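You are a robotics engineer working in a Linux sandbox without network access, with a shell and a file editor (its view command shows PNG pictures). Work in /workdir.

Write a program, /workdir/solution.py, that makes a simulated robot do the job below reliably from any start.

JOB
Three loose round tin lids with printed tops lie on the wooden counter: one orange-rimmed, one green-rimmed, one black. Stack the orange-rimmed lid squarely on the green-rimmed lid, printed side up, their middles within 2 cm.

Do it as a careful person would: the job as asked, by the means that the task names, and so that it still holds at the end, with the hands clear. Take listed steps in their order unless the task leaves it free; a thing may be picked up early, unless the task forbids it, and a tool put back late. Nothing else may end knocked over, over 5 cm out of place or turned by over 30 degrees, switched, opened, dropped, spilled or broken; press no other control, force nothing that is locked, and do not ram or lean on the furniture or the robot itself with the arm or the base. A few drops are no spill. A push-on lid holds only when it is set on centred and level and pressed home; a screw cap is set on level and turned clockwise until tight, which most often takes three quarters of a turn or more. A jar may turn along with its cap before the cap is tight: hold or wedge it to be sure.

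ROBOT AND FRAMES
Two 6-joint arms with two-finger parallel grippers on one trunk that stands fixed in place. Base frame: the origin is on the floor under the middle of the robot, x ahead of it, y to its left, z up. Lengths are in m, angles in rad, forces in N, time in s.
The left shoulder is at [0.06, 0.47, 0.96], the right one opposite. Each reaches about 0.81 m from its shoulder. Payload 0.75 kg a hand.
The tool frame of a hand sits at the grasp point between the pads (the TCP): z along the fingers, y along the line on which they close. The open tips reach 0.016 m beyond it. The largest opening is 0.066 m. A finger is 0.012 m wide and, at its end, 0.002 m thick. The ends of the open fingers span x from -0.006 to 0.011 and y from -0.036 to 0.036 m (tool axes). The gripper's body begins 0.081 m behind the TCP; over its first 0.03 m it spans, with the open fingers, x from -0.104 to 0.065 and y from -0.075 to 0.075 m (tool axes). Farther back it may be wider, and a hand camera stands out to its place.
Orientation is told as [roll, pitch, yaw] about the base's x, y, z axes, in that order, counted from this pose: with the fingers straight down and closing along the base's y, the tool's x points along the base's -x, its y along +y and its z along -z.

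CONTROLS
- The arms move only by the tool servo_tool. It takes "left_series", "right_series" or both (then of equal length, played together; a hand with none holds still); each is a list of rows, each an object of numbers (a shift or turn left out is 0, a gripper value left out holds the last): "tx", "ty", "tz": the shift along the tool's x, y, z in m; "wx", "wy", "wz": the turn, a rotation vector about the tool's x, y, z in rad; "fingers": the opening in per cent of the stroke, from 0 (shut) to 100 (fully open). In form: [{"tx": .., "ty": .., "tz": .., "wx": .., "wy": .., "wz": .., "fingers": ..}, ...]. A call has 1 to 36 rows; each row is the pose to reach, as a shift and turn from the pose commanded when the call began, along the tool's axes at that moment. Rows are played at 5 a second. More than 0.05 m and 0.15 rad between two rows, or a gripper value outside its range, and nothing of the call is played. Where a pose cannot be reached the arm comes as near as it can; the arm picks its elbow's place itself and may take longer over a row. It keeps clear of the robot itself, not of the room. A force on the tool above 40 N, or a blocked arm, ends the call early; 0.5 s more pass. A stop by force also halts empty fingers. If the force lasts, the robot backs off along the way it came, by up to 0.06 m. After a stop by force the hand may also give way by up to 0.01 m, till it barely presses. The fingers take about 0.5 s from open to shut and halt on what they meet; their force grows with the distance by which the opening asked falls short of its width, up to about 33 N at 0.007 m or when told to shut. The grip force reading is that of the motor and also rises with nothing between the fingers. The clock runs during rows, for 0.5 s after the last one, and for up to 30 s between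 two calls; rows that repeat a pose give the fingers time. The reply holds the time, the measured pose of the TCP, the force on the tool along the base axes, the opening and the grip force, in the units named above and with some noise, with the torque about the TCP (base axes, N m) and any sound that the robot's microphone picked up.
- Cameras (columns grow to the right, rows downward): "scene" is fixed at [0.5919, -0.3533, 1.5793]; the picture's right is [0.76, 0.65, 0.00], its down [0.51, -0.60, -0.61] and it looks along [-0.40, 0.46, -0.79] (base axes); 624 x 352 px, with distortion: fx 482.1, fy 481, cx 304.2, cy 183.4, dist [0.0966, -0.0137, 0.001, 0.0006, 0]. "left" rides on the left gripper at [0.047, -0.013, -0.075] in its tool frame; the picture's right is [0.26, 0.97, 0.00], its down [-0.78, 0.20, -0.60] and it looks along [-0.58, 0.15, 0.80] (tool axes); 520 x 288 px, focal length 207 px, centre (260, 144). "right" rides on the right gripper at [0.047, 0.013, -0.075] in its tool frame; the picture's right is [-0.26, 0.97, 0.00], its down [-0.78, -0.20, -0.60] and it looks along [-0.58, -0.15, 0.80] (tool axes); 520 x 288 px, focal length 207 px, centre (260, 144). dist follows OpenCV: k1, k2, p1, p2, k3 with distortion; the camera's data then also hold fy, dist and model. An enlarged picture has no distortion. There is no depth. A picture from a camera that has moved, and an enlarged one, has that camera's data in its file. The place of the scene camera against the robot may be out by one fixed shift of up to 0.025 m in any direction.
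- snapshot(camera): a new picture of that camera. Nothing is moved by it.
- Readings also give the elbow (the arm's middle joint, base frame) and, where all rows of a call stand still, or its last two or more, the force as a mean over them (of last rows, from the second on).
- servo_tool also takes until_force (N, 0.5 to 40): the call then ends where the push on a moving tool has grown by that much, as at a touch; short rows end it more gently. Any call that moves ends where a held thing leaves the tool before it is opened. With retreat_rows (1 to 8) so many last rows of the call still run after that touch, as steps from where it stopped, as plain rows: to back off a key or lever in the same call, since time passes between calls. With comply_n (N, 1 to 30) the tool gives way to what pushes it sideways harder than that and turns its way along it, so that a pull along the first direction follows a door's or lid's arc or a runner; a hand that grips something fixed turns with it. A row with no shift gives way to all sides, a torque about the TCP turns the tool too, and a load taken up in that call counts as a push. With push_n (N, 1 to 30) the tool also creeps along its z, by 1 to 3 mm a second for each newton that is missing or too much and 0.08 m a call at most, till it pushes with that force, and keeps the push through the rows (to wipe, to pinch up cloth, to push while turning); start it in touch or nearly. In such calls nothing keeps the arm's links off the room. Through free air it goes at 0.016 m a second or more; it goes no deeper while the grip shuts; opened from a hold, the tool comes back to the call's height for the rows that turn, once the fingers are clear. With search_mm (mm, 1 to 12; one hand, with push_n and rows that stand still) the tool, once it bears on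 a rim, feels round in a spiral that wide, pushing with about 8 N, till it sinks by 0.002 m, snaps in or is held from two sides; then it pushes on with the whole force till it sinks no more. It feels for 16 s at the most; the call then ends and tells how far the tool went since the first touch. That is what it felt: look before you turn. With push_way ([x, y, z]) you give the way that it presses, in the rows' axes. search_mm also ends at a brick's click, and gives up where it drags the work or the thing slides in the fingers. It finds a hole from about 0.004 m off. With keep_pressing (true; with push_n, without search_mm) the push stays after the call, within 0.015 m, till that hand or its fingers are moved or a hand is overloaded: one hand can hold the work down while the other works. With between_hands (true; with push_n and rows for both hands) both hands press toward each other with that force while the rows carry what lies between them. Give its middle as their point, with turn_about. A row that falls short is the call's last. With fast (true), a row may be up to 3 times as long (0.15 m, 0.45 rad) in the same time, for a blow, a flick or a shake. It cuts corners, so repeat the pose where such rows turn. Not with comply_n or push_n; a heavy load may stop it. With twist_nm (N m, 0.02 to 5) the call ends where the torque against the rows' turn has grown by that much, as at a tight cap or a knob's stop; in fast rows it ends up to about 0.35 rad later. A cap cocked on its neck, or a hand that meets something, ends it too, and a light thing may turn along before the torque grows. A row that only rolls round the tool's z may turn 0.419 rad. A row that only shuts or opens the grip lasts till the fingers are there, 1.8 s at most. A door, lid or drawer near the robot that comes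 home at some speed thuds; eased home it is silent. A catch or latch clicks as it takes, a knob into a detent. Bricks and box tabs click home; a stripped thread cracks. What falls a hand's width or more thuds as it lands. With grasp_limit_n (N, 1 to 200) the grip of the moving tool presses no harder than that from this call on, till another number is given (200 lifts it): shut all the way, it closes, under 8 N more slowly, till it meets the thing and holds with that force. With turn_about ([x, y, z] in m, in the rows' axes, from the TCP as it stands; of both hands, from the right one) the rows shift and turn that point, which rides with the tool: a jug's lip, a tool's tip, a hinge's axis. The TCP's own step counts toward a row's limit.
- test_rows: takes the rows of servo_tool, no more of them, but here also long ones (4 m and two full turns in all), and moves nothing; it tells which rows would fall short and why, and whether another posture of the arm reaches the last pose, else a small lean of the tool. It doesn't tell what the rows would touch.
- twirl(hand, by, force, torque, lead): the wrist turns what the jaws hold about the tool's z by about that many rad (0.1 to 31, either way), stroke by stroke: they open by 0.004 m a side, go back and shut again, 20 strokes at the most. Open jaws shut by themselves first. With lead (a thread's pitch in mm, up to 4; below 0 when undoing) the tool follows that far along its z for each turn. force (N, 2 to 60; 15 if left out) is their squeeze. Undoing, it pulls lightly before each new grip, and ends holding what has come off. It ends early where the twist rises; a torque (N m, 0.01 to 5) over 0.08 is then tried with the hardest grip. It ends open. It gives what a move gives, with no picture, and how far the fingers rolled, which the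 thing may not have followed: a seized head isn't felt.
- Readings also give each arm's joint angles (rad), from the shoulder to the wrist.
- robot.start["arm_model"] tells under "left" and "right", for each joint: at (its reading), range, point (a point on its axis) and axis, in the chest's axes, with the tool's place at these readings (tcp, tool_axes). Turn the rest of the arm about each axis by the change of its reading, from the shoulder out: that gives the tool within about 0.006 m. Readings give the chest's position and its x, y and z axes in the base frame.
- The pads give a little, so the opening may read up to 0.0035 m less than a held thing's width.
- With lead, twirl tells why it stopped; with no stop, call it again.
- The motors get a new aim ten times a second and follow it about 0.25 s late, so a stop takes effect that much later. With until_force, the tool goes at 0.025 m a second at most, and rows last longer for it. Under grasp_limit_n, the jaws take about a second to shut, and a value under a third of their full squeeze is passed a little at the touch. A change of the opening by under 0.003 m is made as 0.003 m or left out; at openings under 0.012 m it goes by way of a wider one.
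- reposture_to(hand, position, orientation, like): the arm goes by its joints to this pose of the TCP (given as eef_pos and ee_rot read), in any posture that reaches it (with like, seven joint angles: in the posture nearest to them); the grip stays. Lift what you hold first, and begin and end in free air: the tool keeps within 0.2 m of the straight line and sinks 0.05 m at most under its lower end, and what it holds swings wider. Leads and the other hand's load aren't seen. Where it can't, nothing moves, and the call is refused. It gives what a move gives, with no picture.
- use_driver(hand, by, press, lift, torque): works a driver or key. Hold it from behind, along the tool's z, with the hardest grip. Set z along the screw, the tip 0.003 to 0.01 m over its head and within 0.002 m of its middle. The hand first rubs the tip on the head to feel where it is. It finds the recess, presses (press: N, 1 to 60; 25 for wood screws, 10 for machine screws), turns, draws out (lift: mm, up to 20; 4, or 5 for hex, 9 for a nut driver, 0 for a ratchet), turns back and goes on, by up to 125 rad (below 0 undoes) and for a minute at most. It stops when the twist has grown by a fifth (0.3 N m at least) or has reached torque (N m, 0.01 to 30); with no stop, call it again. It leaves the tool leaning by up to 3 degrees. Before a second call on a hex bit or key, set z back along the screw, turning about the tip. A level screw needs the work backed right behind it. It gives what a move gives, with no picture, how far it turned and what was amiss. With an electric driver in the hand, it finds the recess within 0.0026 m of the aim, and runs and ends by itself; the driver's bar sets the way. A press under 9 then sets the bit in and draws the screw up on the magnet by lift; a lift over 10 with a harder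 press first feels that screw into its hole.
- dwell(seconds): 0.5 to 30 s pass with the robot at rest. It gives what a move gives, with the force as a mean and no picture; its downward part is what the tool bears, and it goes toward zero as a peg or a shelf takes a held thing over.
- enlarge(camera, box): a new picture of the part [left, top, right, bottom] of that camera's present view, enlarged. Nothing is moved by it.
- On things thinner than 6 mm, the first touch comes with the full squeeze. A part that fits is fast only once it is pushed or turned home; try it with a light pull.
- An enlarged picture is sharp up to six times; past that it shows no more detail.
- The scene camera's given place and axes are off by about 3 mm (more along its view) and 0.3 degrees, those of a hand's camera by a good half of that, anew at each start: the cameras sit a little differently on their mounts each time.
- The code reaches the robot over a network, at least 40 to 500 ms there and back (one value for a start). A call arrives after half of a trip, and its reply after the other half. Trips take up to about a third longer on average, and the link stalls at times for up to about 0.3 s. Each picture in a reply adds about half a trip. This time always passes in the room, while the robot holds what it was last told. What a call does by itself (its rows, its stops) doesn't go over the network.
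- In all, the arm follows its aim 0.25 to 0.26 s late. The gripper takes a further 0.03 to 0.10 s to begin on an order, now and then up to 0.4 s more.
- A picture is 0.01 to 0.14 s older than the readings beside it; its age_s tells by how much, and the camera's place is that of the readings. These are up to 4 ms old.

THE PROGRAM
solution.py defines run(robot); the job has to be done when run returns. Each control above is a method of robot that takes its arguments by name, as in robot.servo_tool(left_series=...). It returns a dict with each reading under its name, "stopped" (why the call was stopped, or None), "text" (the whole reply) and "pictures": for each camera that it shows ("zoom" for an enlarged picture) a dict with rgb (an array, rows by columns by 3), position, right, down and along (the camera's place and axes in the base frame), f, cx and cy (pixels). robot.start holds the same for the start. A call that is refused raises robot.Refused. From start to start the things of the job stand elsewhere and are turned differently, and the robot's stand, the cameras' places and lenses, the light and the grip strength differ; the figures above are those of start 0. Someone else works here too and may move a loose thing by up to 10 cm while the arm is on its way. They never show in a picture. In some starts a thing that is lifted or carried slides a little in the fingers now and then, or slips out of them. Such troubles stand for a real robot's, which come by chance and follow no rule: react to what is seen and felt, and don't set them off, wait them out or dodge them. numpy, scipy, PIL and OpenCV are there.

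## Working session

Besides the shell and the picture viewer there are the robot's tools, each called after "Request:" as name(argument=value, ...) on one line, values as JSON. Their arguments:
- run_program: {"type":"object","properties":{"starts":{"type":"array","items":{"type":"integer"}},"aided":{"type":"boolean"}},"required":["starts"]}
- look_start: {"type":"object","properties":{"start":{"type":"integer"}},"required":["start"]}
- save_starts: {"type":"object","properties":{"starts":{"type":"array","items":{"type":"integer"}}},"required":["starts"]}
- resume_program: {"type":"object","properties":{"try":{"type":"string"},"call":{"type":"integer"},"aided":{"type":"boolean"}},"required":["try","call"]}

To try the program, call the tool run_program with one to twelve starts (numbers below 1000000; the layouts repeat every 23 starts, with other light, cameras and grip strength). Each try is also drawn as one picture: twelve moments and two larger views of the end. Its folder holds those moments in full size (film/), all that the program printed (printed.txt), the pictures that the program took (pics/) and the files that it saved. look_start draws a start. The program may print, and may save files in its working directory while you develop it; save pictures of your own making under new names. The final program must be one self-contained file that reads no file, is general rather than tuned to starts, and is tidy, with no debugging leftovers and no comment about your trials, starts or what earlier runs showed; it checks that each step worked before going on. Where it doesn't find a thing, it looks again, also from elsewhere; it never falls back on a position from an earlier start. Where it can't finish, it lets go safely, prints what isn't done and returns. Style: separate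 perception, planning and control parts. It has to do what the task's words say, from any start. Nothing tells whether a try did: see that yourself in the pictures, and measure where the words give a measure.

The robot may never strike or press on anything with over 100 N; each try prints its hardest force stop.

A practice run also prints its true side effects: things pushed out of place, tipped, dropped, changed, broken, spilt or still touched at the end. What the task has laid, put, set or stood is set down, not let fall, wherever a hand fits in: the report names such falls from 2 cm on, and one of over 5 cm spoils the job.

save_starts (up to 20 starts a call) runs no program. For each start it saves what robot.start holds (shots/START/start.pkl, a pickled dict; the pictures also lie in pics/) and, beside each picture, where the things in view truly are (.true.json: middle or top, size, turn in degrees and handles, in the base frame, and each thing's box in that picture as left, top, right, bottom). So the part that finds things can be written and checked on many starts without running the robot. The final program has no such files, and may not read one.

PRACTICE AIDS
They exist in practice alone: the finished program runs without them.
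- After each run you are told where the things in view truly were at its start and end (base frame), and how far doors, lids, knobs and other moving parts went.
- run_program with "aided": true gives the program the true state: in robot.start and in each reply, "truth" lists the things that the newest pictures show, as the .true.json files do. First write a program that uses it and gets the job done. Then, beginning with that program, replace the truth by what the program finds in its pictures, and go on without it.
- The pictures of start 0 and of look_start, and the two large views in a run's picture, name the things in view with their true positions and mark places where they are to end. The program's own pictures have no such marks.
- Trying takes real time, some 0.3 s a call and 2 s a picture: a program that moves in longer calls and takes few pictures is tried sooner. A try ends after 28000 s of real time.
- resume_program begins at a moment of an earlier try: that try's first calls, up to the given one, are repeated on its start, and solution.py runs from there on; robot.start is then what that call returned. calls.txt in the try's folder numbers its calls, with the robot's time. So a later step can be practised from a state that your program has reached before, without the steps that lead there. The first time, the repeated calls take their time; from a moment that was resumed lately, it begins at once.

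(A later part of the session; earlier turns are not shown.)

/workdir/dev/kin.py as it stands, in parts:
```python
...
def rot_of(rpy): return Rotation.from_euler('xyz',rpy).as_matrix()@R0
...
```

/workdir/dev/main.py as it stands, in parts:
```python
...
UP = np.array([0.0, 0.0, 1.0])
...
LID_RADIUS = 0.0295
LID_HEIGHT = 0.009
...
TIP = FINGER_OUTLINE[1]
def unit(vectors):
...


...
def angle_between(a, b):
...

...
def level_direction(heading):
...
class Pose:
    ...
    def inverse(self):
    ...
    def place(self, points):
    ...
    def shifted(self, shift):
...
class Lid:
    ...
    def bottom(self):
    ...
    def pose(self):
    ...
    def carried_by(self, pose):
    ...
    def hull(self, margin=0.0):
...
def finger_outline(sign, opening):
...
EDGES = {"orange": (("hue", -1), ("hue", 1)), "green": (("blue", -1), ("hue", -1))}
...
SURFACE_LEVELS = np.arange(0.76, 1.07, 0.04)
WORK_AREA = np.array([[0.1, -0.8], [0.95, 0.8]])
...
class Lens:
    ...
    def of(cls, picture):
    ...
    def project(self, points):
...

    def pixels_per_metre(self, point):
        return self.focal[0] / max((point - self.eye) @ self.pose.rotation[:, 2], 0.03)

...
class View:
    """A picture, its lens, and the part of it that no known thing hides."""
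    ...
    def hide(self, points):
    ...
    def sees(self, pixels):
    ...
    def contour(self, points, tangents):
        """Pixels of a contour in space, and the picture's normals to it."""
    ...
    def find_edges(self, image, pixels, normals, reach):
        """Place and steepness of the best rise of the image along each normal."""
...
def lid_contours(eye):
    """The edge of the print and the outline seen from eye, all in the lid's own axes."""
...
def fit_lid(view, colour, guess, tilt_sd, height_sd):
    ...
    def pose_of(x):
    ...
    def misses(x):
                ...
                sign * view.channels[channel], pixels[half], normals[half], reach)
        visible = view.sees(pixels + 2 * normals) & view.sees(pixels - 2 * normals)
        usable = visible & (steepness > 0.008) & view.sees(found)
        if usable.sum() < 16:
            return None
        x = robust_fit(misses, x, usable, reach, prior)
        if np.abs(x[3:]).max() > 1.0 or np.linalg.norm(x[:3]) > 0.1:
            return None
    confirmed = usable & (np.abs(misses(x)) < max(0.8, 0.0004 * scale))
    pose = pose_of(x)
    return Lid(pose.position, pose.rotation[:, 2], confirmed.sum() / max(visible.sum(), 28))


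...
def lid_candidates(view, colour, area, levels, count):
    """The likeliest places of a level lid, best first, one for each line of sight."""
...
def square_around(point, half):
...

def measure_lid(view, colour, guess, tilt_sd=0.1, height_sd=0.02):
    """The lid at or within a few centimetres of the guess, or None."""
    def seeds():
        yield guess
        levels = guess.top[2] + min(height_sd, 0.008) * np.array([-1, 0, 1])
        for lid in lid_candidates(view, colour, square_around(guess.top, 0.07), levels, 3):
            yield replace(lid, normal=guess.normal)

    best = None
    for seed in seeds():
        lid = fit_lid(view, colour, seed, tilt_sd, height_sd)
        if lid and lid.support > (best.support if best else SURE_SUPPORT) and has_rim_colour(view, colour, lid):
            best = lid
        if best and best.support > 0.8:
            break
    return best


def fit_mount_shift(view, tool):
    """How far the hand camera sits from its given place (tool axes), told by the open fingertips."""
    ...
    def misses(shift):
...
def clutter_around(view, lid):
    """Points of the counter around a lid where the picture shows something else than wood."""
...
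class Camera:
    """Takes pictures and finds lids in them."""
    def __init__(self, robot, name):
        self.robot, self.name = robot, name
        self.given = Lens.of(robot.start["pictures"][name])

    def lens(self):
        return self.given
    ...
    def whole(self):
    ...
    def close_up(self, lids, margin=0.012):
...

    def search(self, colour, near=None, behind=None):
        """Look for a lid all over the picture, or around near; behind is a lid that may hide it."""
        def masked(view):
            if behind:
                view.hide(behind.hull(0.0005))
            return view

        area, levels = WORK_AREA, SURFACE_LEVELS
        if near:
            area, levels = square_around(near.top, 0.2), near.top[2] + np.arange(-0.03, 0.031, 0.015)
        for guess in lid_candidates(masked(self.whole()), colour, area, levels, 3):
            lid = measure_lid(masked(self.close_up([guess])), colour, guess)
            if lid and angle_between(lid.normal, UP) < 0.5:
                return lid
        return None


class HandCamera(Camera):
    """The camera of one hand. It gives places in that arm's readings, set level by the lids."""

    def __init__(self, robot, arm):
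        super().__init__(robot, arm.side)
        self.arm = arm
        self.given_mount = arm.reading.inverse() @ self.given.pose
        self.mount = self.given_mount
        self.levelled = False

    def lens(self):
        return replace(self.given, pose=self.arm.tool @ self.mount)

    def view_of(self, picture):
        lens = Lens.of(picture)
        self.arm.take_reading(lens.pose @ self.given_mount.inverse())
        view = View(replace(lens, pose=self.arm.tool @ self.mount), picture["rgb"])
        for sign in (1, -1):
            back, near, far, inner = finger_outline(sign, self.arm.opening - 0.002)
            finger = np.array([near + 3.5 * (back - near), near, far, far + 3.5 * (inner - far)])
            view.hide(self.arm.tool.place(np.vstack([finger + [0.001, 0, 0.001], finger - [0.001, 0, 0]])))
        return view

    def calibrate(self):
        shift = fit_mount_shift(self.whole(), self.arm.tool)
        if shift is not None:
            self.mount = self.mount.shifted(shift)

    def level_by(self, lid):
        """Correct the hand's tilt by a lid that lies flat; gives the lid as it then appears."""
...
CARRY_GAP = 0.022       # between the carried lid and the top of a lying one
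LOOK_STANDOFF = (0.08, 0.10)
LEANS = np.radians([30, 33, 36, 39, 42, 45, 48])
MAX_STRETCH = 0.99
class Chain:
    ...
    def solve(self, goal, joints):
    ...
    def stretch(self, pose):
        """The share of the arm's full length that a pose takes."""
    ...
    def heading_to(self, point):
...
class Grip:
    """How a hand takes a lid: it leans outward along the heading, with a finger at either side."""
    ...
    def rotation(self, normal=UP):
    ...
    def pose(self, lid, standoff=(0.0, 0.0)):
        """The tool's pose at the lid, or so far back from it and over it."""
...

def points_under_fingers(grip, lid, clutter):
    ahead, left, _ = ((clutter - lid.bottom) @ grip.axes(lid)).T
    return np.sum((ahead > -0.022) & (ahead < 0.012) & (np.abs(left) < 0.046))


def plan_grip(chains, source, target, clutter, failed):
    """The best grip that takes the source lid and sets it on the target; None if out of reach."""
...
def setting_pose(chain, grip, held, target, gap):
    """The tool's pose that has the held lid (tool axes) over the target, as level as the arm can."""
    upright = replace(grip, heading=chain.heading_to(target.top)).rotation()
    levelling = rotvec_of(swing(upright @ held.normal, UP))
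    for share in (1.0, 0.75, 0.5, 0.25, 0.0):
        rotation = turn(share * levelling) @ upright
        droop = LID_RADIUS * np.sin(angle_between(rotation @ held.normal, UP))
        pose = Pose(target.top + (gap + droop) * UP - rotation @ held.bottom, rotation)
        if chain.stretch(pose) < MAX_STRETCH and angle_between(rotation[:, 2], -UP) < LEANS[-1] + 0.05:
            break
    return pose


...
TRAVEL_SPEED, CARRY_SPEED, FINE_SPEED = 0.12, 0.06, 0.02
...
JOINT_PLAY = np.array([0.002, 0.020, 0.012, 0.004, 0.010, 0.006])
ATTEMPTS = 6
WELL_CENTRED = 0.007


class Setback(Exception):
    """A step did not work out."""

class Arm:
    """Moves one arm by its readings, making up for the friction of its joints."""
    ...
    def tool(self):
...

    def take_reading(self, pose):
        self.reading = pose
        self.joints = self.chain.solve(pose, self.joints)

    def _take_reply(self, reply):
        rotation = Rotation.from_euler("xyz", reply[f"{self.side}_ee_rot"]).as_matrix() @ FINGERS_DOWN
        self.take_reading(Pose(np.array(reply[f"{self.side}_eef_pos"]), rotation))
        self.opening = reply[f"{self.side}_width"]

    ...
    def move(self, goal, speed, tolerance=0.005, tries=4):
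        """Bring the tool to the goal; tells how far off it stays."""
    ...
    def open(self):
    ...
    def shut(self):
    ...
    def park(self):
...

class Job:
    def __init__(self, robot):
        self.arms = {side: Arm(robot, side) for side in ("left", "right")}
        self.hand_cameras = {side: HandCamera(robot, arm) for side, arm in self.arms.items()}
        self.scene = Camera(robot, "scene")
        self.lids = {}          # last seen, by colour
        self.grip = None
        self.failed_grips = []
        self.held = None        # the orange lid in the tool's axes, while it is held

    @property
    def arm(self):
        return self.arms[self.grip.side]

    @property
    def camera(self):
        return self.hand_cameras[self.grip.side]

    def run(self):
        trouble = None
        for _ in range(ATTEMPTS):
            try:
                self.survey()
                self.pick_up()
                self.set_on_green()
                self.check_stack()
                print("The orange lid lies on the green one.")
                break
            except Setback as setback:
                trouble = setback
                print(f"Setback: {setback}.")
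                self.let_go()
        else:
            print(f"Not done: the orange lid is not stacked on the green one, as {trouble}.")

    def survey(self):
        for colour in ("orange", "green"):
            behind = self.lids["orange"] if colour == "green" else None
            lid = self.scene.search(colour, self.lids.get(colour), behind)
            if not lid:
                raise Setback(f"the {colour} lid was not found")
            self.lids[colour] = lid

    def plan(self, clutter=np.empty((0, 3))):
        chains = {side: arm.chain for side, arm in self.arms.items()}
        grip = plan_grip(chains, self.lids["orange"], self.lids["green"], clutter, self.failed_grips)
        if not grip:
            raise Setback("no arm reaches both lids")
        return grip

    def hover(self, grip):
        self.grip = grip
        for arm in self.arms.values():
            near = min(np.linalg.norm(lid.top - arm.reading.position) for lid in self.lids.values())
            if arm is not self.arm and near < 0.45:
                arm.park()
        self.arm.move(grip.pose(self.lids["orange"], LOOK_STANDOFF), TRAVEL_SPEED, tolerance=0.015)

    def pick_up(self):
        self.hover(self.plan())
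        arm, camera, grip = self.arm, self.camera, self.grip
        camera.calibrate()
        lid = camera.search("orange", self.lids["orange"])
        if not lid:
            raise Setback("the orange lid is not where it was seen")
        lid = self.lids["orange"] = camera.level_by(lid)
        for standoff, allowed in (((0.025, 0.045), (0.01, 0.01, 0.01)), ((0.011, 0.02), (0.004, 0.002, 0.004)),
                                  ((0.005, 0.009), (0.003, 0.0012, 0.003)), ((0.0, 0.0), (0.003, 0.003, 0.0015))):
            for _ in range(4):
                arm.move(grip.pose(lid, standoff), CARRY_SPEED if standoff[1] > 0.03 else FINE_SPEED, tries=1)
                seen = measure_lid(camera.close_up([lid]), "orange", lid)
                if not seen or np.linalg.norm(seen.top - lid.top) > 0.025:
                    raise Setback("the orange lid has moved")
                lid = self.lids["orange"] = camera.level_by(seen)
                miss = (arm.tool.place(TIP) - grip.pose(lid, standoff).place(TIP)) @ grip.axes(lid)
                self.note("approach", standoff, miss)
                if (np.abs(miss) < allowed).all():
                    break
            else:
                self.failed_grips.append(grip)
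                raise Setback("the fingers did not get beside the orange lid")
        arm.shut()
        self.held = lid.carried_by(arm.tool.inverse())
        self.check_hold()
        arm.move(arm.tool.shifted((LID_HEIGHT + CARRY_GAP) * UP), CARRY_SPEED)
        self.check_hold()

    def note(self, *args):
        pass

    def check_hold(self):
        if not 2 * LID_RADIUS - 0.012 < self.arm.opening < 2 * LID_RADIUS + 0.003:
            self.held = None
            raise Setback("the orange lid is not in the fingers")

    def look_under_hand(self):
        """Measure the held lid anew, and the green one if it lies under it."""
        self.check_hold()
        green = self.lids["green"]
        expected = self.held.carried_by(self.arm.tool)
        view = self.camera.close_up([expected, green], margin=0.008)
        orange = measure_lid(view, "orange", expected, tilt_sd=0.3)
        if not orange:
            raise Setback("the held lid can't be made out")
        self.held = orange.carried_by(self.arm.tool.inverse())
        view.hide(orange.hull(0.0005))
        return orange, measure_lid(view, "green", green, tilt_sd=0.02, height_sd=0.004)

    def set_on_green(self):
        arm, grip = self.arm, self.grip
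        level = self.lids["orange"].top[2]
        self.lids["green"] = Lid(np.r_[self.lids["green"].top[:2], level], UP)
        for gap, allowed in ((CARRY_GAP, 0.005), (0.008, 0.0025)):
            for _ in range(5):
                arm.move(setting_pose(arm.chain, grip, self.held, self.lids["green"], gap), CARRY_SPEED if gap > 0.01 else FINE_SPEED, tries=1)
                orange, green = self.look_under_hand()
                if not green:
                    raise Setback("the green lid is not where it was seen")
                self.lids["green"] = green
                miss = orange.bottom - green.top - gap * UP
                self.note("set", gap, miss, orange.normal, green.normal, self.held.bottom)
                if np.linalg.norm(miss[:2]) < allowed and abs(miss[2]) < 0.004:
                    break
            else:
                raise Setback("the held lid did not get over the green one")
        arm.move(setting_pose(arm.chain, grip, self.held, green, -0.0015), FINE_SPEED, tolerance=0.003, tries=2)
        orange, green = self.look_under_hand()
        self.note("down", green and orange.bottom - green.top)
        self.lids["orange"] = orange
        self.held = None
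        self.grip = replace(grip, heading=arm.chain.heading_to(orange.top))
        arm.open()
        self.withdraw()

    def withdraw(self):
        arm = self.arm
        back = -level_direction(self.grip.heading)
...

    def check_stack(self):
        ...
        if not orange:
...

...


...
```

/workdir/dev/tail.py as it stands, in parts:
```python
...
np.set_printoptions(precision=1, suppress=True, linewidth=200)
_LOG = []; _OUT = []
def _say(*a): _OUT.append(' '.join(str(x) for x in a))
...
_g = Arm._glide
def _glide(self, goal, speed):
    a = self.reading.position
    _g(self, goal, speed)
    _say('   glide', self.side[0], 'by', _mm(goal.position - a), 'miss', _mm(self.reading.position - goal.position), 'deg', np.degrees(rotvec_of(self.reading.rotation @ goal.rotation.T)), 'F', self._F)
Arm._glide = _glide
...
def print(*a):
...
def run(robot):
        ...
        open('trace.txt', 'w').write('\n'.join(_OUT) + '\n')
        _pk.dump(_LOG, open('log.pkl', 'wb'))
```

View /workdir/runs/005_start0/film.png

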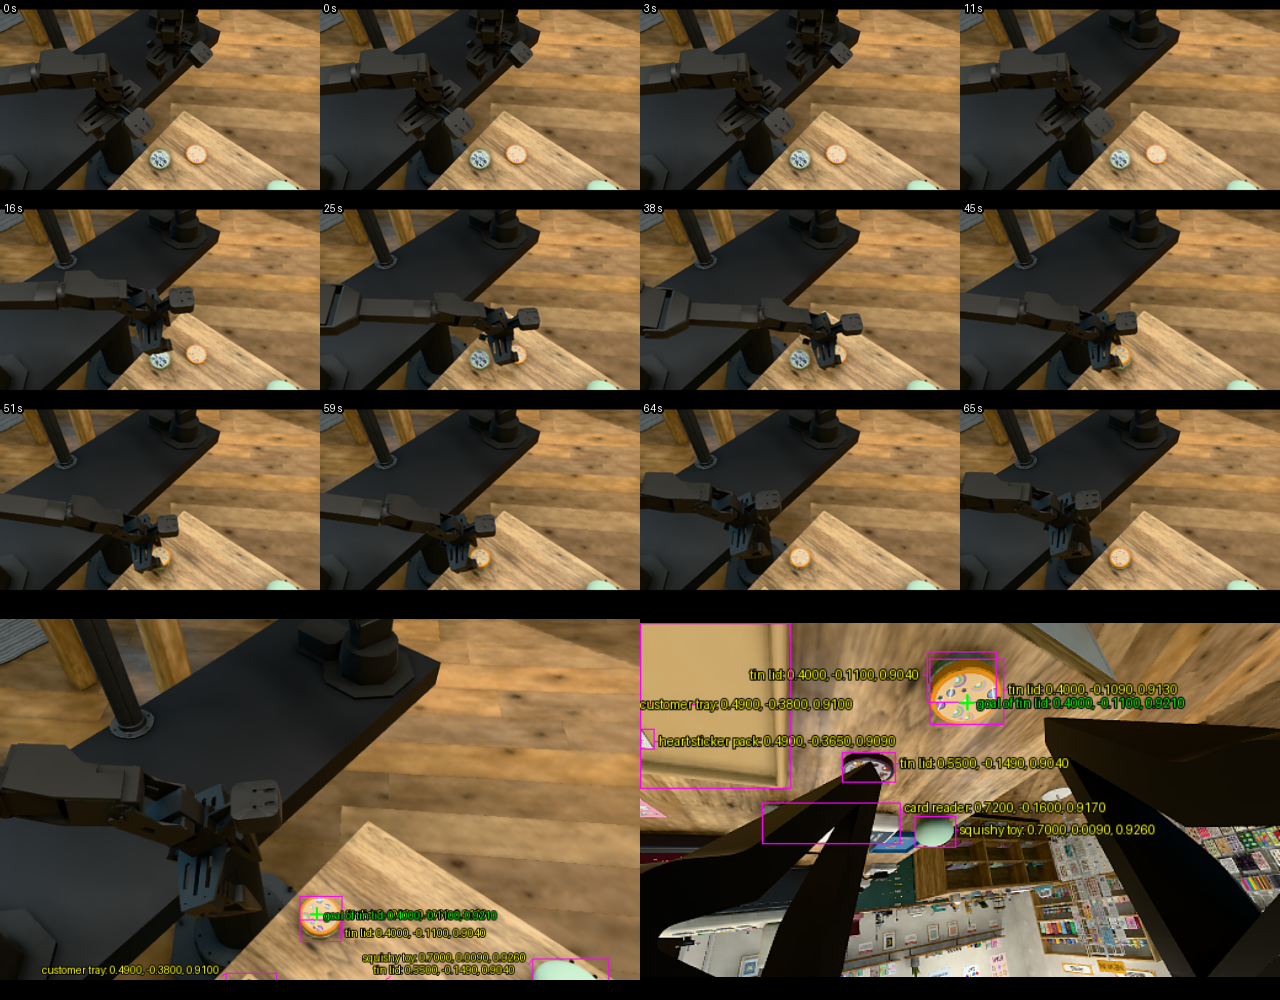

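```bash
cd /workdir; cat > /tmp/t9.py <<'E'
import sys; sys.path.insert(0,'/workdir/dev')
from kin import *
import pickle
np.set_printoptions(precision=1,suppress=True,linewidth=170)
for s in [1,2,5,22]:
    L=pickle.load(open(f'runs/004_start{s}/log.pkl','rb')); st=L[0][3]
    side=[r['side'] for t,_,_,r in L if t.startswith('snap')][0]
    def m(r):
        pic=r['pictures'][side]; R=rot_of(r[side+'_ee_rot']); return R.T@(pic['position']-np.array(r[side+'_eef_pos']))*1000, R.T@pic['along']*1000
    print(s,'start',*m(st))
    for t,_,_,r in L:
        if t.startswith('snap') and '0.06' not in t: print('    ',*m(r))
E
python3 /tmp/t9.py
cat > dev/show.py <<'E'
import sys; sys.path.insert(0,'/workdir/dev')
import pickle, numpy as np, cv2
import main as M
def load(run,i):
    L=pickle.load(open(f'/workdir/runs/{run}/log.pkl','rb')) if isinstance(run,str) else run
    lens,img,free,colour,guess,a,k,r=L[i]
    lens=M.Lens(**(lens|{'pose':M.Pose(**lens['pose'])}))
    v=M.View(lens,img); v.smooth=img.astype(np.float32)+0.5
    R,G,B=cv2.split(np.log(v.smooth+8)); v.channels={"hue":G-R,"yellow":G-B,"blue":B,"light":G}; v.free=free.copy()
    return v,colour,M.Lid(**guess),a,k,(r and M.Lid(**r))
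def draw(run,i,z=1.5):
    v,colour,guess,a,k,r=load(run,i)
    im=v.smooth[:,:,::-1].copy(); im[v.free==0]=im[v.free==0]*0.6+[60,0,0]
    im=cv2.resize(im.astype(np.uint8),(780,432)); z=np.array([780,432])/v.lens.size
    lid=r or guess; pose=lid.pose
    model=M.lid_contours(pose.inverse().place(v.lens.eye)); tang=np.tile(np.cross(M.UP,M.CIRCLE),(2,1))
    px,n=v.contour(pose.place(model),tang@pose.rotation.T); sc=v.lens.pixels_per_metre(lid.top)
    for half,(ch,sg) in zip(np.split(np.arange(192),2),M.EDGES[colour]):
        f,st=v.find_edges(sg*v.channels[ch],px[half],n[half],max(2,0.0005*sc))
        for p,q,s,vis in zip(px[half],f,st,v.sees(px[half])):
            ok=s>0.008 and np.linalg.norm(p-q)<max(0.8,0.0004*sc)
            if vis: cv2.circle(im,tuple(((p+0.5)*z).astype(int)),2,(0,255,0) if ok else (0,0,255),-1)
    cv2.putText(im,f'{run if isinstance(run,str) else ""} {i} {colour} {r and round(r.support,2)}',(5,420),0,0.6,(0,255,255),2)
    return im
if __name__=='__main__':
    ims=[];run=None
    for a in sys.argv[1:]:
        if '_' in a: run=a
        else: ims.append(draw(run,int(a)))
    if len(ims)%2: ims.append(ims[0]*0)
    cv2.imwrite('/tmp/a.png',np.vstack([np.hstack(ims[k:k+2]) for k in range(0,len(ims),2)]))
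E
python3 dev/show.py 005_start0 4 9 15 19
```

```text
1 start [ 48.  -12.9 -75.3] [-576.7  151.9  802.8]
     [ 47.4 -13.4 -75.5] [-576.8  151.7  802.7]
     [ 47.2 -13.3 -75.6] [-577.4  150.4  802.6]
     [ 47.2 -13.5 -75.4] [-577.2  150.8  802.7]
     [ 46.9 -13.4 -75.7] [-577.3  151.2  802.3]
2 start [ 49.3  12.9 -74.4] [-576.3 -152.2  802.9]
     [ 49.2  13.6 -74.9] [-577.2 -152.7  802.2]
     [ 48.9  14.  -75.3] [-577.3 -151.9  802.3]
     [ 48.8  13.6 -75.3] [-576.  -152.1  803.2]
     [ 48.9  13.8 -75. ] [-576. -153.  803.]
5 start [ 48.  -13.2 -75.6] [-576.4  152.2  802.9]
     [ 46.7 -13.7 -75.4] [-575.7  152.2  803.2]
     [ 47.  -13.7 -75.5] [-576.7  151.2  802.8]
     [ 46.5 -13.9 -75.5] [-575.8  151.5  803.5]
     [ 46.8 -13.7 -75.6] [-576.7  151.2  802.8]
22 start [ 46.   13.3 -74.3] [-577.6 -153.6  801.7]
     [ 46.   12.4 -73.7] [-577.  -153.8  802.1]
     [ 46.2  12.3 -73.7] [-577.3 -153.1  802. ]
     [ 45.8  12.2 -73.8] [-576.4 -155.5  802.2]
     [ 46.2  12.3 -73.7] [-577.1 -153.5  802.2]
```

View /tmp/a.png

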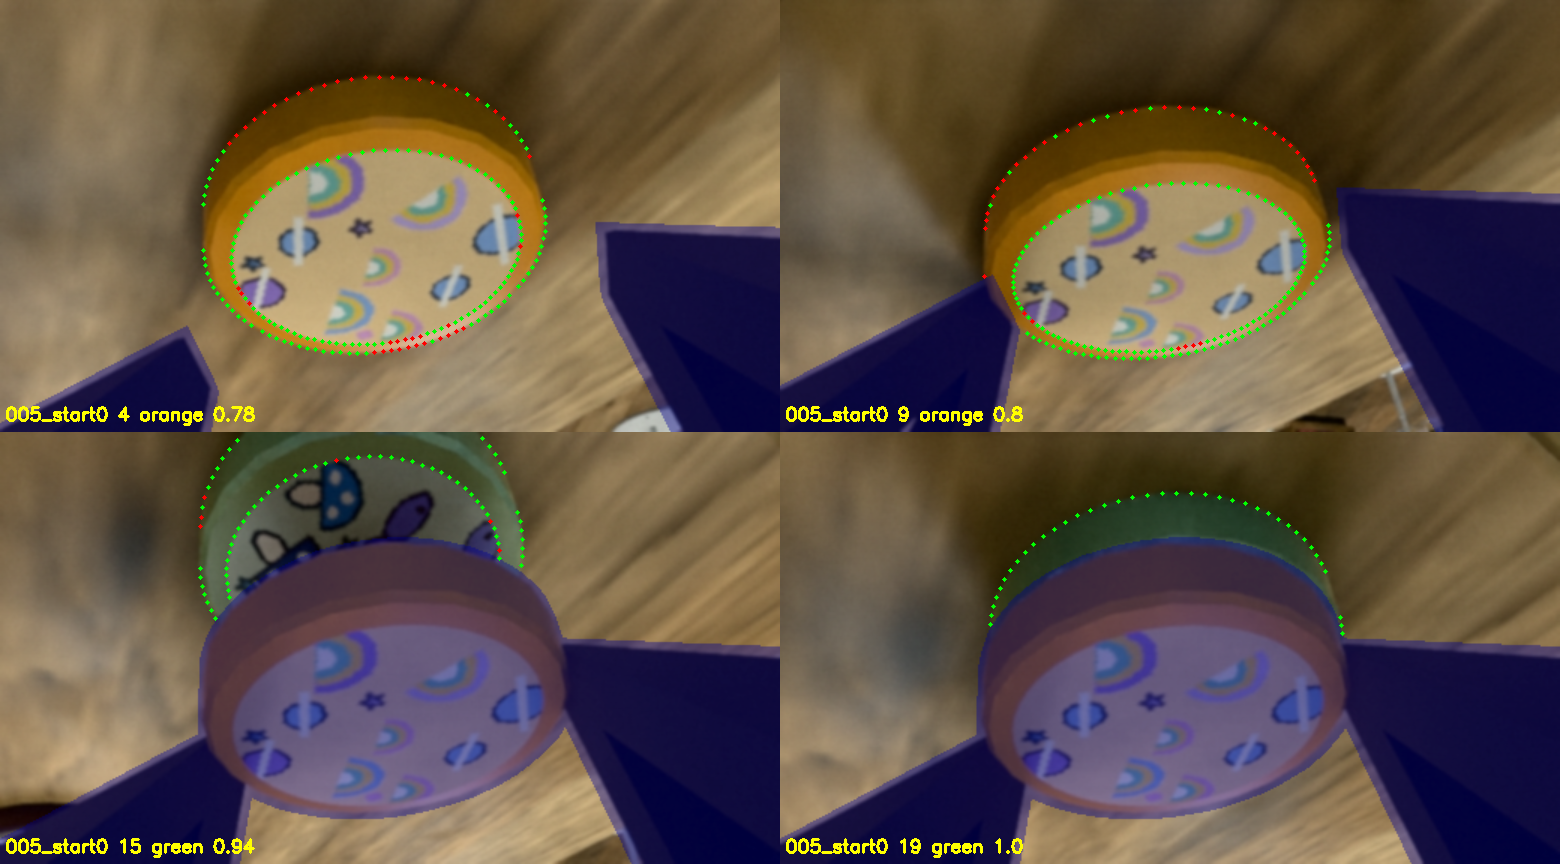

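```bash
cd /workdir; python3 - <<'E'
s=open('dev/main.py').read()
def rep(a,b,cnt=1):
    global s
    assert s.count(a)>=1,(a,s.count(a))
    s=s.replace(a,b) if cnt==0 else s.replace(a,b,cnt)
a=s.index('    def search(self, colour, near=None, behind=None):'); b=s.index('    def calibrate(self):')
s=s[:a]+'''    def search(self, colour, near=None, behind=None):
        """Look for a lid where it was last seen, then all around; behind is a lid that may hide it."""
        def masked(view):
            if behind:
                view.hide(behind.hull(0.0005))
            return view

        def guesses():
            area, levels = WORK_AREA, SURFACE_LEVELS
            if near:
                if self.lens().shows(near.top):
                    yield near
                area, levels = square_around(near.top, 0.25), near.top[2] + np.linspace(-0.03, 0.03, 5)
            yield from lid_candidates(masked(self.whole()), colour, area, levels, 3)

        for guess in guesses():
            view = masked(self.close_up([guess], margin=0.02))
            lid = measure_lid(view, colour, guess, self.tilt_sd(colour), height_sd=0.02)
            if lid and angle_between(lid.normal, UP) < 0.5:
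                return lid
        return None

    def tilt_sd(self, colour):
        """How far off level a lid may look. The orange one may be leaning on another."""
        return 0.1 if colour == "orange" or not self.levelled else 0.02


class HandCamera(Camera):
    """The camera of one hand. It gives places in that arm's readings, set level by the lids."""

    def __init__(self, robot, arm):
        super().__init__(robot, arm.side)
        self.arm = arm
        self.mount = arm.reading.inverse() @ self.given.pose
        self.calibrated = self.levelled = False

    def lens(self):
        return replace(self.given, pose=self.arm.tool @ self.mount)

    def view_of(self, picture):
        view = View(replace(Lens.of(picture), pose=self.lens().pose), picture["rgb"])
        for sign in (1, -1):
            back, near, far, inner = finger_outline(sign, self.arm.opening - 0.002)
            finger = np.array([near + 3.5 * (back - near), near, far, far + 3.5 * (inner - far)])
            view.hide(self.arm.tool.place(np.vstack([finger + [0.001, 0, 0.001], finger - [0.001, 0, 0]])))
        return view

'''+s[b:]
rep('''        shift = fit_mount_shift(self.whole(), self.arm.tool)
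        if shift is not None:
            self.mount = self.mount.shifted(shift)
''','''        if not self.calibrated:
            shift = fit_mount_shift(self.whole(), self.arm.tool)
            if shift is not None:
                self.mount, self.calibrated = self.mount.shifted(shift), True
''')
rep('''        self.given = Lens.of(robot.start["pictures"][name])
''','''        self.given = Lens.of(robot.start["pictures"][name])
        self.levelled = True
''')
rep('''    def pixels_per_metre(self, point):''','''    def shows(self, point):
        return bool((np.abs(self.project(point) / self.size - 0.5) < 0.55).all())

    def pixels_per_metre(self, point):''')
rep('def measure_lid(view, colour, guess, tilt_sd=0.1, height_sd=0.02):','def measure_lid(view, colour, guess, tilt_sd, height_sd):')
rep('''    def take_reading(self, pose):
        self.reading = pose
        self.joints = self.chain.solve(pose, self.joints)

''','')
rep('''        self.take_reading(Pose(np.array(reply[f"{self.side}_eef_pos"]), rotation))
''','''        self.reading = Pose(np.array(reply[f"{self.side}_eef_pos"]), rotation)
        self.joints = self.chain.solve(self.reading, self.joints)
''')
rep('''    confirmed = usable & (np.abs(misses(x)) < max(0.8, 0.0004 * scale))
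    pose = pose_of(x)
    return Lid(pose.position, pose.rotation[:, 2], confirmed.sum() / max(visible.sum(), 28))
''','''    if colour == "orange":      # its foot hardly stands out from its own shadow on the wood
        visible &= model[:, 2] > -LID_HEIGHT / 2
    confirmed = visible & usable & (np.abs(misses(x)) < max(0.8, 0.0004 * scale))
    pose = pose_of(x)
    return Lid(pose.position, pose.rotation[:, 2], confirmed.sum() / max(visible.sum(), 28))
''')
rep('''def points_under_fingers''','''def is_stacked(orange, green, allowed):
    offset = orange.bottom - green.top
    return (np.linalg.norm(offset[:2]) < allowed and abs(offset[2]) < LID_HEIGHT / 2
            and angle_between(orange.normal, green.normal) < np.radians(5))


def points_under_fingers''')
rep('''        if chain.stretch(pose) < MAX_STRETCH and angle_between(rotation[:, 2], -UP) < LEANS[-1] + 0.05:
            break
    return pose
''','''        if chain.stretch(pose) < MAX_STRETCH + 0.005 and angle_between(rotation[:, 2], -UP) < LEANS[-1] + 0.05:
            return pose
    return None


def lookout_poses(chain):
    """High poses from which a hand's camera sweeps the space ahead of its shoulder."""
    inward = -np.sign(chain.shoulder[1])
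    for heading in inward * np.radians([45, 15, -15]):
        position = chain.shoulder + 0.42 * level_direction(heading) + 0.16 * UP
        yield Pose(position, Grip(None, heading, np.radians(10)).rotation())
''')
rep('ATTEMPTS = 6\n','ATTEMPTS = 8\n')
rep('''WELL_CENTRED = 0.007
''','''WELL_CENTRED = 0.007
# Stations on the way to the lid: standoff (back, up), and the miss allowed there (ahead, left, up).
APPROACH = [((0.025, 0.045), (0.010, 0.010, 0.010)), ((0.011, 0.020), (0.005, 0.003, 0.005)),
            ((0.005, 0.009), (0.004, 0.0015, 0.004)), ((0.0, 0.0), (0.003, 0.003, 0.0018))]
''')
s=s[:s.index('class Job:')]+'''class Job:
    """Looks, picks and sets down, and starts over until it sees the lids stacked."""

    def __init__(self, robot):
        self.arms = {side: Arm(robot, side) for side in ("left", "right")}
        self.cameras = {side: HandCamera(robot, arm) for side, arm in self.arms.items()}
        self.scene = Camera(robot, "scene")
        self.lids = {}                      # as last seen, by colour
        self.lost = {"orange", "green"}
        self.grip = None
        self.failed_grips = []
        self.held = None                    # the orange lid in the tool's axes, while it is held
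        self.low = False                    # whether the working hand is down among the lids

    @property
    def arm(self):
        return self.arms[self.grip.side]

    @property
    def camera(self):
        return self.cameras[self.grip.side]

    def run(self):
        for attempts_left in range(ATTEMPTS, -1, -1):
            try:
                self.inspect()
                if is_stacked(self.lids["orange"], self.lids["green"], WELL_CENTRED):
                    print("Done: the orange lid lies squarely on the green one.")
                    break
                if attempts_left:
                    self.pick_up()
                    self.set_on_green()
            except Setback as setback:
                print(f"Setback: {setback}.")
            self.let_go()
        else:
            print("Not done: the orange lid is not stacked squarely on the green one.")

    def note(self, *args):
        pass

    # Looking

    def viewpoints(self):
        """Cameras to search with; the arms are moved between them."""
        yield self.scene
        for arm in self.arms.values():
            arm.park()
        yield self.scene
        for side, arm in self.arms.items():
            for pose in lookout_poses(arm.chain):
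                arm.move(pose, TRAVEL_SPEED, tolerance=0.03)
                yield self.cameras[side]
            arm.park()

    def find_lost_lids(self):
        for camera in self.viewpoints():
            orange = camera.search("orange", self.lids.get("orange"))
            green = "green" in self.lost and camera.search("green", self.lids.get("green"), behind=orange)
            for colour, lid in (("orange", orange), ("green", green)):
                if lid and colour in self.lost:
                    self.lids[colour] = lid if camera.levelled else replace(lid, normal=UP)
                    self.lost.remove(colour)
            if not self.lost:
                return
        raise Setback(f"found no {' and no '.join(sorted(self.lost))} lid")

    def plan(self, clutter=np.empty((0, 3))):
        chains = {side: arm.chain for side, arm in self.arms.items()}
        grip = plan_grip(chains, self.lids["orange"], self.lids["green"], clutter, self.failed_grips)
        if not grip:
            raise Setback("no arm reaches both lids")
        return grip

    def hover(self, colour):
        """Bring the working hand to where it has a good view of that lid, the other one out of its way."""
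        lid = replace(self.lids[colour], normal=UP)
        for arm in self.arms.values():
            if arm is not self.arm and np.linalg.norm(lid.top - arm.reading.position) < 0.45:
                arm.park()
        facing = replace(self.grip, heading=self.arm.chain.heading_to(lid.top))
        self.arm.move(facing.pose(lid, LOOK_STANDOFF), TRAVEL_SPEED, tolerance=0.015)

    def spot(self, colour, behind=None):
        """Measure a lid with the working hand's camera, from here or from over its last place."""
        lid = self.camera.search(colour, self.lids[colour], behind)
        if not lid and not behind:
            self.lost.add(colour)
            raise Setback(f"the {colour} lid is no longer where it was")
        if not lid:
            self.hover(colour)
            lid = self.camera.search(colour, self.lids[colour], behind)
        if not lid:
            self.lost.add(colour)
            raise Setback(f"the {colour} lid is no longer where it was")
        return lid

    def inspect(self):
        """Measure both lids with the hand that is to do the work, and choose its grip."""
        if self.lost:
            self.find_lost_lids()
        grip = self.plan()
        for _ in range(2):
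            self.grip = grip
            self.hover("orange")
            self.camera.calibrate()
            orange = self.lids["orange"] = self.camera.level_by(self.spot("orange"))
            clutter = clutter_around(self.camera.whole(), orange)
            self.lids["green"] = self.spot("green", behind=orange)
            self.note("inspect", orange.bottom - self.lids["green"].top)
            grip = self.plan(clutter)
            if grip.side == self.grip.side:
                self.grip = grip
                return

    # Picking up

    def pick_up(self):
        arm, grip = self.arm, self.grip
        arm.move(grip.pose(self.lids["orange"], LOOK_STANDOFF), TRAVEL_SPEED, tolerance=0.015)
        self.low = True
        for standoff, allowed in APPROACH:
            self.approach(standoff, np.array(allowed))
        self.held = self.lids["orange"].carried_by(arm.tool.inverse())
        arm.shut()
        self.check_hold()
        rise = self.lids["green"].top[2] + CARRY_GAP - self.lids["orange"].bottom[2]
        arm.move(arm.tool.shifted(rise * UP), CARRY_SPEED)
        self.look_under_hand()

    def approach(self, standoff, allowed):
        """Steer the open fingers to a station on the way to the orange lid, by sight."""
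        arm, grip, lid = self.arm, self.grip, self.lids["orange"]
        goal = grip.pose(lid, standoff)
        for _ in range(5):
            arm.move(goal, CARRY_SPEED if standoff[1] > 0.03 else FINE_SPEED, tries=1)
            seen = measure_lid(self.camera.close_up([lid]), "orange", lid, tilt_sd=0.1, height_sd=0.02)
            if not seen or np.linalg.norm(seen.top - lid.top) > 0.02:
                raise Setback("the orange lid has moved")
            lid = self.lids["orange"] = self.camera.level_by(seen)
            axes = grip.axes(lid)
            miss = (grip.pose(lid, standoff).place(TIP) - arm.tool.place(TIP)) @ axes
            self.note("approach", standoff, miss)
            if (np.abs(miss) < allowed).all():
                return
            goal = arm.tool.shifted(axes @ np.where(np.abs(miss) > allowed / 2, miss, 0))
        self.failed_grips.append(grip)
        raise Setback("the fingers did not get beside the orange lid")

    def is_holding(self):
        return bool(self.held) and 2 * LID_RADIUS - 0.012 < self.arm.opening < 2 * LID_RADIUS + 0.003

    def check_hold(self):
        if not self.is_holding():
            raise Setback("the orange lid is not in the fingers")

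    # Setting down

    def look_under_hand(self):
        """Measure the held lid anew, and the green one if it is near where it was."""
        self.check_hold()
        green, expected = self.lids["green"], self.held.carried_by(self.arm.tool)
        view = self.camera.close_up([expected, green], margin=0.008)
        orange = measure_lid(view, "orange", expected, tilt_sd=0.3, height_sd=0.02)
        if not orange:
            raise Setback("the held lid can't be made out")
        self.held = orange.carried_by(self.arm.tool.inverse())
        view.hide(orange.hull(0.0005))
        return orange, measure_lid(view, "green", replace(green, normal=UP), tilt_sd=0.02, height_sd=0.004)

    def carry(self, target, gap, speed, **options):
        pose = setting_pose(self.arm.chain, self.grip, self.held, target, gap)
        if not pose:
            raise Setback("this grip does not reach the green lid")
        return self.arm.move(pose, speed, **options)

    def find_green_again(self, orange):
        green = self.camera.search("green", self.lids["green"], behind=orange)
        if not green:
            self.lost.add("green")
            raise Setback("the green lid is no longer where it was")
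        return green

    def set_on_green(self):
        stations = [(CARRY_GAP, 0.006, CARRY_SPEED), (0.008, 0.003, FINE_SPEED)]
        station = 0
        for _ in range(14):
            gap, allowed, speed = stations[station]
            self.carry(self.lids["green"], gap, speed, tries=1)
            orange, green = self.look_under_hand()
            green = green or self.find_green_again(orange)
            moved = np.linalg.norm(green.top - self.lids["green"].top) > 0.015
            self.lids["green"] = green
            miss = orange.bottom - green.top - gap * UP
            self.note("set", gap, miss, self.held.bottom, self.held.normal)
            if moved:
                station = 0
            elif np.linalg.norm(miss[:2]) < allowed and abs(miss[2]) < 0.007:
                station += 1
                if station == len(stations):
                    return self.lower_onto(green)
        raise Setback("the held lid did not get over the green one")

    def lower_onto(self, support):
        self.carry(support, -0.0015, FINE_SPEED, tolerance=0.003, tries=2)
        self.note("down", self.held.carried_by(self.arm.tool).bottom - support.top)

    def let_go(self):
        """Set down what the hand still holds, open it and take it clear of the lids."""
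        if not self.low:
            return
        arm = self.arm
        if self.is_holding():
            height = self.held.carried_by(arm.tool).bottom[2] - self.lids["green"].top[2]
            if height > 0.004:
                origin = Lid(self.lids["orange"].bottom, UP)
                self.carry(origin, LID_HEIGHT + CARRY_GAP, CARRY_SPEED)
                self.lower_onto(origin)
        if self.held:
            top = self.held.carried_by(arm.tool).top
            self.lids["orange"] = Lid(np.r_[top[:2], min(top[2], self.lids["green"].top[2] + LID_HEIGHT)], UP)
        self.held = None
        arm.open()
        back = -unit(arm.tool.rotation[:, 2] * [1, 1, 0])
        arm.move(arm.tool.shifted(0.008 * back + 0.02 * UP), FINE_SPEED)
        arm.move(arm.tool.shifted(0.06 * back + 0.075 * UP), CARRY_SPEED, tolerance=0.015)
        self.low = False


def run(robot):
    Job(robot).run()
'''
open('dev/main.py','w').write(s)
t=open('dev/tail.py').read()
t=t.replace('''    a = self.reading.position
    _g(self, goal, speed)
''','''    a = self.reading.position; q0 = self.joints.copy(); l0 = self.chain.solve(self.aim, q0) - q0; w0 = self.ways.copy()
    _g(self, goal, speed)
    _J.append((self.side, q0, self.joints.copy(), self.chain.solve(goal, q0), l0, self.chain.solve(self.aim, self.joints) - self.joints, w0, self.ways.copy(), speed))
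''').replace("_LOG = []; _OUT = []","_LOG = []; _OUT = []; _J = []").replace("        _pk.dump(_LOG, open('log.pkl', 'wb'))","        _pk.dump(_LOG, open('log.pkl', 'wb')); _pk.dump(_J, open('joints.pkl', 'wb'))")
open('dev/tail.py','w').write(t)
E
cat dev/main.py dev/tail.py > solution.py; python3 -c "import solution"
```

```text
(no output)
```

Request:
run_program(starts=[1,2,3,5,6,8,9,13])

```text
start 1: the program ran to its end; ended at 63 s after 40 calls; force stops 0; side effects: none; picture: runs/006_start1/film.png
truly, at the start (base frame, m): tin lid middle [0.52, 0.033, 0.904], turned 0.0 degrees; tin lid middle [0.45, -0.047, 0.904], turned 0.0 degrees; heart sticker pack middle [0.54, -0.315, 0.909], turned 90.0 degrees; customer tray middle [0.54, -0.33, 0.91], turned 0.0 degrees; tin lid middle [0.6, -0.087, 0.904], turned 0.0 degrees; fish sticker pack middle [0.54, -0.415, 0.909], turned 90.0 degrees
truly, at the end (base frame, m): tin lid middle [0.451, -0.048, 0.913], turned -10.0 degrees; tin lid middle [0.45, -0.047, 0.904], turned 0.0 degrees; tin lid middle [0.6, -0.087, 0.904], turned 0.0 degrees; heart sticker pack middle [0.54, -0.315, 0.909], turned 90.0 degrees; customer tray middle [0.54, -0.33, 0.91], turned 0.0 degrees; fish sticker pack middle [0.54, -0.415, 0.909], turned 90.0 degrees; card reader power switch middle [0.77, -0.16, 0.95], turned to 70.0 degrees (shut 0.0, open 70.0); card reader middle [0.77, -0.11, 0.917], turned 0.0 degrees; squishy toy middle [0.75, 0.059, 0.926]
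truly, parts that move: card reader power switch turns from 0 (shut) to 70 (open) degrees: 70 at the start, 70 to 70 on the way, 70 at the end; rolls drawer slides from 0 (shut) to 475 (open) mm: 0 at the start, 0 to 0 on the way, 0 at the end
Done: the orange lid lies squarely on the green one.

start 2: the program ran to its end; ended at 125 s after 79 calls; force stops 0; side effects: none; picture: runs/006_start2/film.png
truly, at the start (base frame, m): tin lid middle [0.52, -0.11, 0.904], turned 0.0 degrees; tin lid middle [0.45, -0.19, 0.904], turned 0.0 degrees; tin lid middle [0.6, -0.23, 0.904], turned 0.0 degrees; heart sticker pack middle [0.54, -0.415, 0.909], turned 90.0 degrees; customer tray middle [0.54, -0.43, 0.91], turned 0.0 degrees
truly, at the end (base frame, m): tin lid middle [0.451, -0.189, 0.913], turned -2.0 degrees; tin lid middle [0.45, -0.19, 0.904], turned 0.0 degrees; tin lid middle [0.6, -0.23, 0.904], turned 0.0 degrees; heart sticker pack middle [0.54, -0.415, 0.909], turned 90.0 degrees; customer tray middle [0.54, -0.43, 0.91], turned 0.0 degrees; fish sticker pack middle [0.54, -0.515, 0.909], turned 90.0 degrees; card reader middle [0.77, -0.21, 0.917], turned 0.0 degrees; squishy toy middle [0.75, -0.041, 0.926]
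truly, parts that move: card reader power switch turns from 0 (shut) to 70 (open) degrees: 70 at the start, 70 to 70 on the way, 70 at the end
Done: the orange lid lies squarely on the green one.

start 3: the program ran to its end; ended at 52 s after 42 calls; force stops 0; side effects: none; picture: runs/006_start3/film.png
truly, at the start (base frame, m): tin lid middle [0.52, -0.06, 0.904], turned 0.0 degrees; tin lid middle [0.45, -0.14, 0.904], turned 0.0 degrees; tin lid middle [0.6, -0.18, 0.904], turned 0.0 degrees; heart sticker pack middle [0.54, -0.365, 0.909], turned 90.0 degrees; customer tray middle [0.54, -0.38, 0.91], turned 0.0 degrees; fish sticker pack middle [0.54, -0.465, 0.909], turned 90.0 degrees
truly, at the end (base frame, m): tin lid middle [0.45, -0.139, 0.913], turned 0.0 degrees; tin lid middle [0.45, -0.14, 0.904], turned 0.0 degrees; tin lid middle [0.6, -0.18, 0.904], turned 0.0 degrees; heart sticker pack middle [0.54, -0.365, 0.909], turned 90.0 degrees; customer tray middle [0.54, -0.38, 0.91], turned 0.0 degrees; card reader power switch middle [0.77, -0.21, 0.95], turned to 70.0 degrees (shut 0.0, open 70.0); card reader middle [0.77, -0.16, 0.917], turned 0.0 degrees; squishy toy middle [0.75, 0.009, 0.926]
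truly, parts that move: card reader power switch turns from 0 (shut) to 70 (open) degrees: 70 at the start, 70 to 70 on the way, 70 at the end; rolls drawer slides from 0 (shut) to 475 (open) mm: 0 at the start, 0 to 0 on the way, 0 at the end
Done: the orange lid lies squarely on the green one.

start 5: the program ran to its end; ended at 68 s after 42 calls; force stops 0; side effects: none; picture: runs/006_start5/film.png
truly, at the start (base frame, m): tin lid middle [0.53, 0.02, 0.904], turned 0.0 degrees; tin lid middle [0.46, -0.06, 0.904], turned 0.0 degrees; heart sticker pack middle [0.49, -0.365, 0.909], turned 90.0 degrees; customer tray middle [0.49, -0.38, 0.91], turned 0.0 degrees; tin lid middle [0.61, -0.1, 0.904], turned 0.0 degrees; fish sticker pack middle [0.49, -0.465, 0.909], turned 90.0 degrees
truly, at the end (base frame, m): tin lid middle [0.457, -0.057, 0.913], turned -28.0 degrees; tin lid middle [0.459, -0.059, 0.904], turned -6.0 degrees; tin lid middle [0.61, -0.1, 0.904], turned 0.0 degrees; heart sticker pack middle [0.49, -0.365, 0.909], turned 90.0 degrees; customer tray middle [0.49, -0.38, 0.91], turned 0.0 degrees; squishy toy middle [0.7, 0.009, 0.926]; card reader middle [0.72, -0.16, 0.917], turned 0.0 degrees; card reader power switch middle [0.72, -0.21, 0.95], turned to 70.0 degrees (shut 0.0, open 70.0); fish sticker pack middle [0.49, -0.465, 0.909], turned 90.0 degrees; quarter coin middle [0.81, -0.007, 0.905], turned -46.0 degrees
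truly, parts that move: card reader power switch turns from 0 (shut) to 70 (open) degrees: 70 at the start, 70 to 70 on the way, 70 at the end; rolls drawer slides from 0 (shut) to 475 (open) mm: 0 at the start, 0 to 0 on the way, 0 at the end
Done: the orange lid lies squarely on the green one.

start 6: the program ran to its end; ended at 71 s after 43 calls; force stops 0; side effects: none; picture: runs/006_start6/film.png
truly, at the start (base frame, m): tin lid middle [0.57, 0.057, 0.904], turned 0.0 degrees; tin lid middle [0.5, -0.023, 0.904], turned 0.0 degrees; tin lid middle [0.65, -0.063, 0.904], turned 0.0 degrees; heart sticker pack middle [0.59, -0.365, 0.909], turned 90.0 degrees
truly, at the end (base frame, m): tin lid middle [0.501, -0.024, 0.913], turned -9.0 degrees; tin lid middle [0.5, -0.023, 0.904], turned 0.0 degrees; tin lid middle [0.65, -0.063, 0.904], turned 0.0 degrees; heart sticker pack middle [0.59, -0.365, 0.909], turned 90.0 degrees; customer tray middle [0.59, -0.38, 0.91], turned 0.0 degrees; squishy toy middle [0.8, 0.009, 0.926]; card reader middle [0.82, -0.16, 0.917], turned 0.0 degrees; card reader power switch middle [0.82, -0.21, 0.95], turned to 70.0 degrees (shut 0.0, open 70.0); fish sticker pack middle [0.59, -0.465, 0.909], turned 90.0 degrees
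truly, parts that move: card reader power switch turns from 0 (shut) to 70 (open) degrees: 70 at the start, 70 to 70 on the way, 70 at the end; rolls drawer slides from 0 (shut) to 475 (open) mm: 0 at the start, 0 to 0 on the way, 0 at the end
Done: the orange lid lies squarely on the green one.

start 8: the program ran to its end; ended at 57 s after 40 calls; force stops 0; side effects: none; picture: runs/006_start8/film.png
truly, at the start (base frame, m): tin lid middle [0.52, 0.099, 0.904], turned 0.0 degrees; tin lid middle [0.45, 0.019, 0.904], turned 0.0 degrees; tin lid middle [0.6, -0.021, 0.904], turned 0.0 degrees; heart sticker pack middle [0.54, -0.315, 0.909], turned 90.0 degrees; customer tray middle [0.54, -0.33, 0.91], turned 0.0 degrees; fish sticker pack middle [0.54, -0.415, 0.909], turned 90.0 degrees
truly, at the end (base frame, m): tin lid middle [0.452, 0.02, 0.913], turned -11.0 degrees; tin lid middle [0.45, 0.019, 0.904], turned 0.0 degrees; tin lid middle [0.6, -0.021, 0.904], turned 0.0 degrees; fish sticker pack middle [0.54, -0.415, 0.909], turned 90.0 degrees; customer tray middle [0.54, -0.33, 0.91], turned 0.0 degrees; heart sticker pack middle [0.54, -0.315, 0.909], turned 90.0 degrees; squishy toy middle [0.75, 0.059, 0.926]; card reader middle [0.77, -0.11, 0.917], turned 0.0 degrees; card reader power switch middle [0.77, -0.16, 0.95], turned to 70.0 degrees (shut 0.0, open 70.0)
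truly, parts that move: card reader power switch turns from 0 (shut) to 70 (open) degrees: 70 at the start, 70 to 70 on the way, 70 at the end; rolls drawer slides from 0 (shut) to 475 (open) mm: 0 at the start, 0 to 0 on the way, 0 at the end
Done: the orange lid lies squarely on the green one.

start 9: the program ran to its end; ended at 46 s after 34 calls; force stops 0; side effects: none; picture: runs/006_start9/film.png
truly, at the start (base frame, m): tin lid middle [0.374, 0.291, 0.904], turned 45.0 degrees; tin lid middle [0.381, 0.185, 0.904], turned 45.0 degrees; squishy toy middle [0.488, 0.502, 0.926]; tin lid middle [0.515, 0.262, 0.904], turned 45.0 degrees; card reader middle [0.622, 0.396, 0.917], turned 45.0 degrees; card reader power switch middle [0.658, 0.361, 0.95], turned to 70.0 degrees (shut 0.0, open 70.0); quarter coin middle [0.578, 0.568, 0.905], turned -1.0 degrees
truly, at the end (base frame, m): tin lid middle [0.382, 0.184, 0.913], turned 23.0 degrees; tin lid middle [0.382, 0.185, 0.904], turned 45.0 degrees; tin lid middle [0.515, 0.262, 0.904], turned 45.0 degrees; heart sticker pack middle [0.605, 0.088, 0.909], turned 135.0 degrees; card reader middle [0.622, 0.396, 0.917], turned 45.0 degrees; customer tray middle [0.615, 0.078, 0.91], turned 45.0 degrees; card reader power switch middle [0.658, 0.361, 0.95], turned to 70.0 degrees (shut 0.0, open 70.0); fish sticker pack middle [0.675, 0.018, 0.909], turned 135.0 degrees
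truly, parts that move: card reader power switch turns from 0 (shut) to 70 (open) degrees: 70 at the start, 70 to 70 on the way, 70 at the end; rolls drawer slides from 0 (shut) to 475 (open) mm: 0 at the start, 0 to 0 on the way, 0 at the end
Done: the orange lid lies squarely on the green one.

start 13: the program ran to its end; ended at 73 s after 42 calls; force stops 0; side effects: none; picture: runs/006_start13/film.png
truly, at the start (base frame, m): tin lid middle [0.573, 0.07, 0.904], turned 0.0 degrees; tin lid middle [0.503, -0.01, 0.904], turned 0.0 degrees; heart sticker pack middle [0.54, -0.315, 0.909], turned 90.0 degrees; customer tray middle [0.54, -0.33, 0.91], turned 0.0 degrees; tin lid middle [0.653, -0.05, 0.904], turned 0.0 degrees
truly, at the end (base frame, m): tin lid middle [0.502, -0.011, 0.913], turned -19.0 degrees; tin lid middle [0.503, -0.01, 0.904], turned 0.0 degrees; tin lid middle [0.653, -0.05, 0.904], turned 0.0 degrees; heart sticker pack middle [0.54, -0.315, 0.909], turned 90.0 degrees; customer tray middle [0.54, -0.33, 0.91], turned 0.0 degrees; squishy toy middle [0.75, 0.059, 0.926]; card reader middle [0.77, -0.11, 0.917], turned 0.0 degrees; card reader power switch middle [0.77, -0.16, 0.95], turned to 70.0 degrees (shut 0.0, open 70.0); fish sticker pack middle [0.54, -0.415, 0.909], turned 90.0 degrees
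truly, parts that move: card reader power switch turns from 0 (shut) to 70 (open) degrees: 70 at the start, 70 to 70 on the way, 70 at the end; rolls drawer slides from 0 (shut) to 475 (open) mm: 0 at the start, 0 to 0 on the way, 0 at the end
Done: the orange lid lies squarely on the green one.
```

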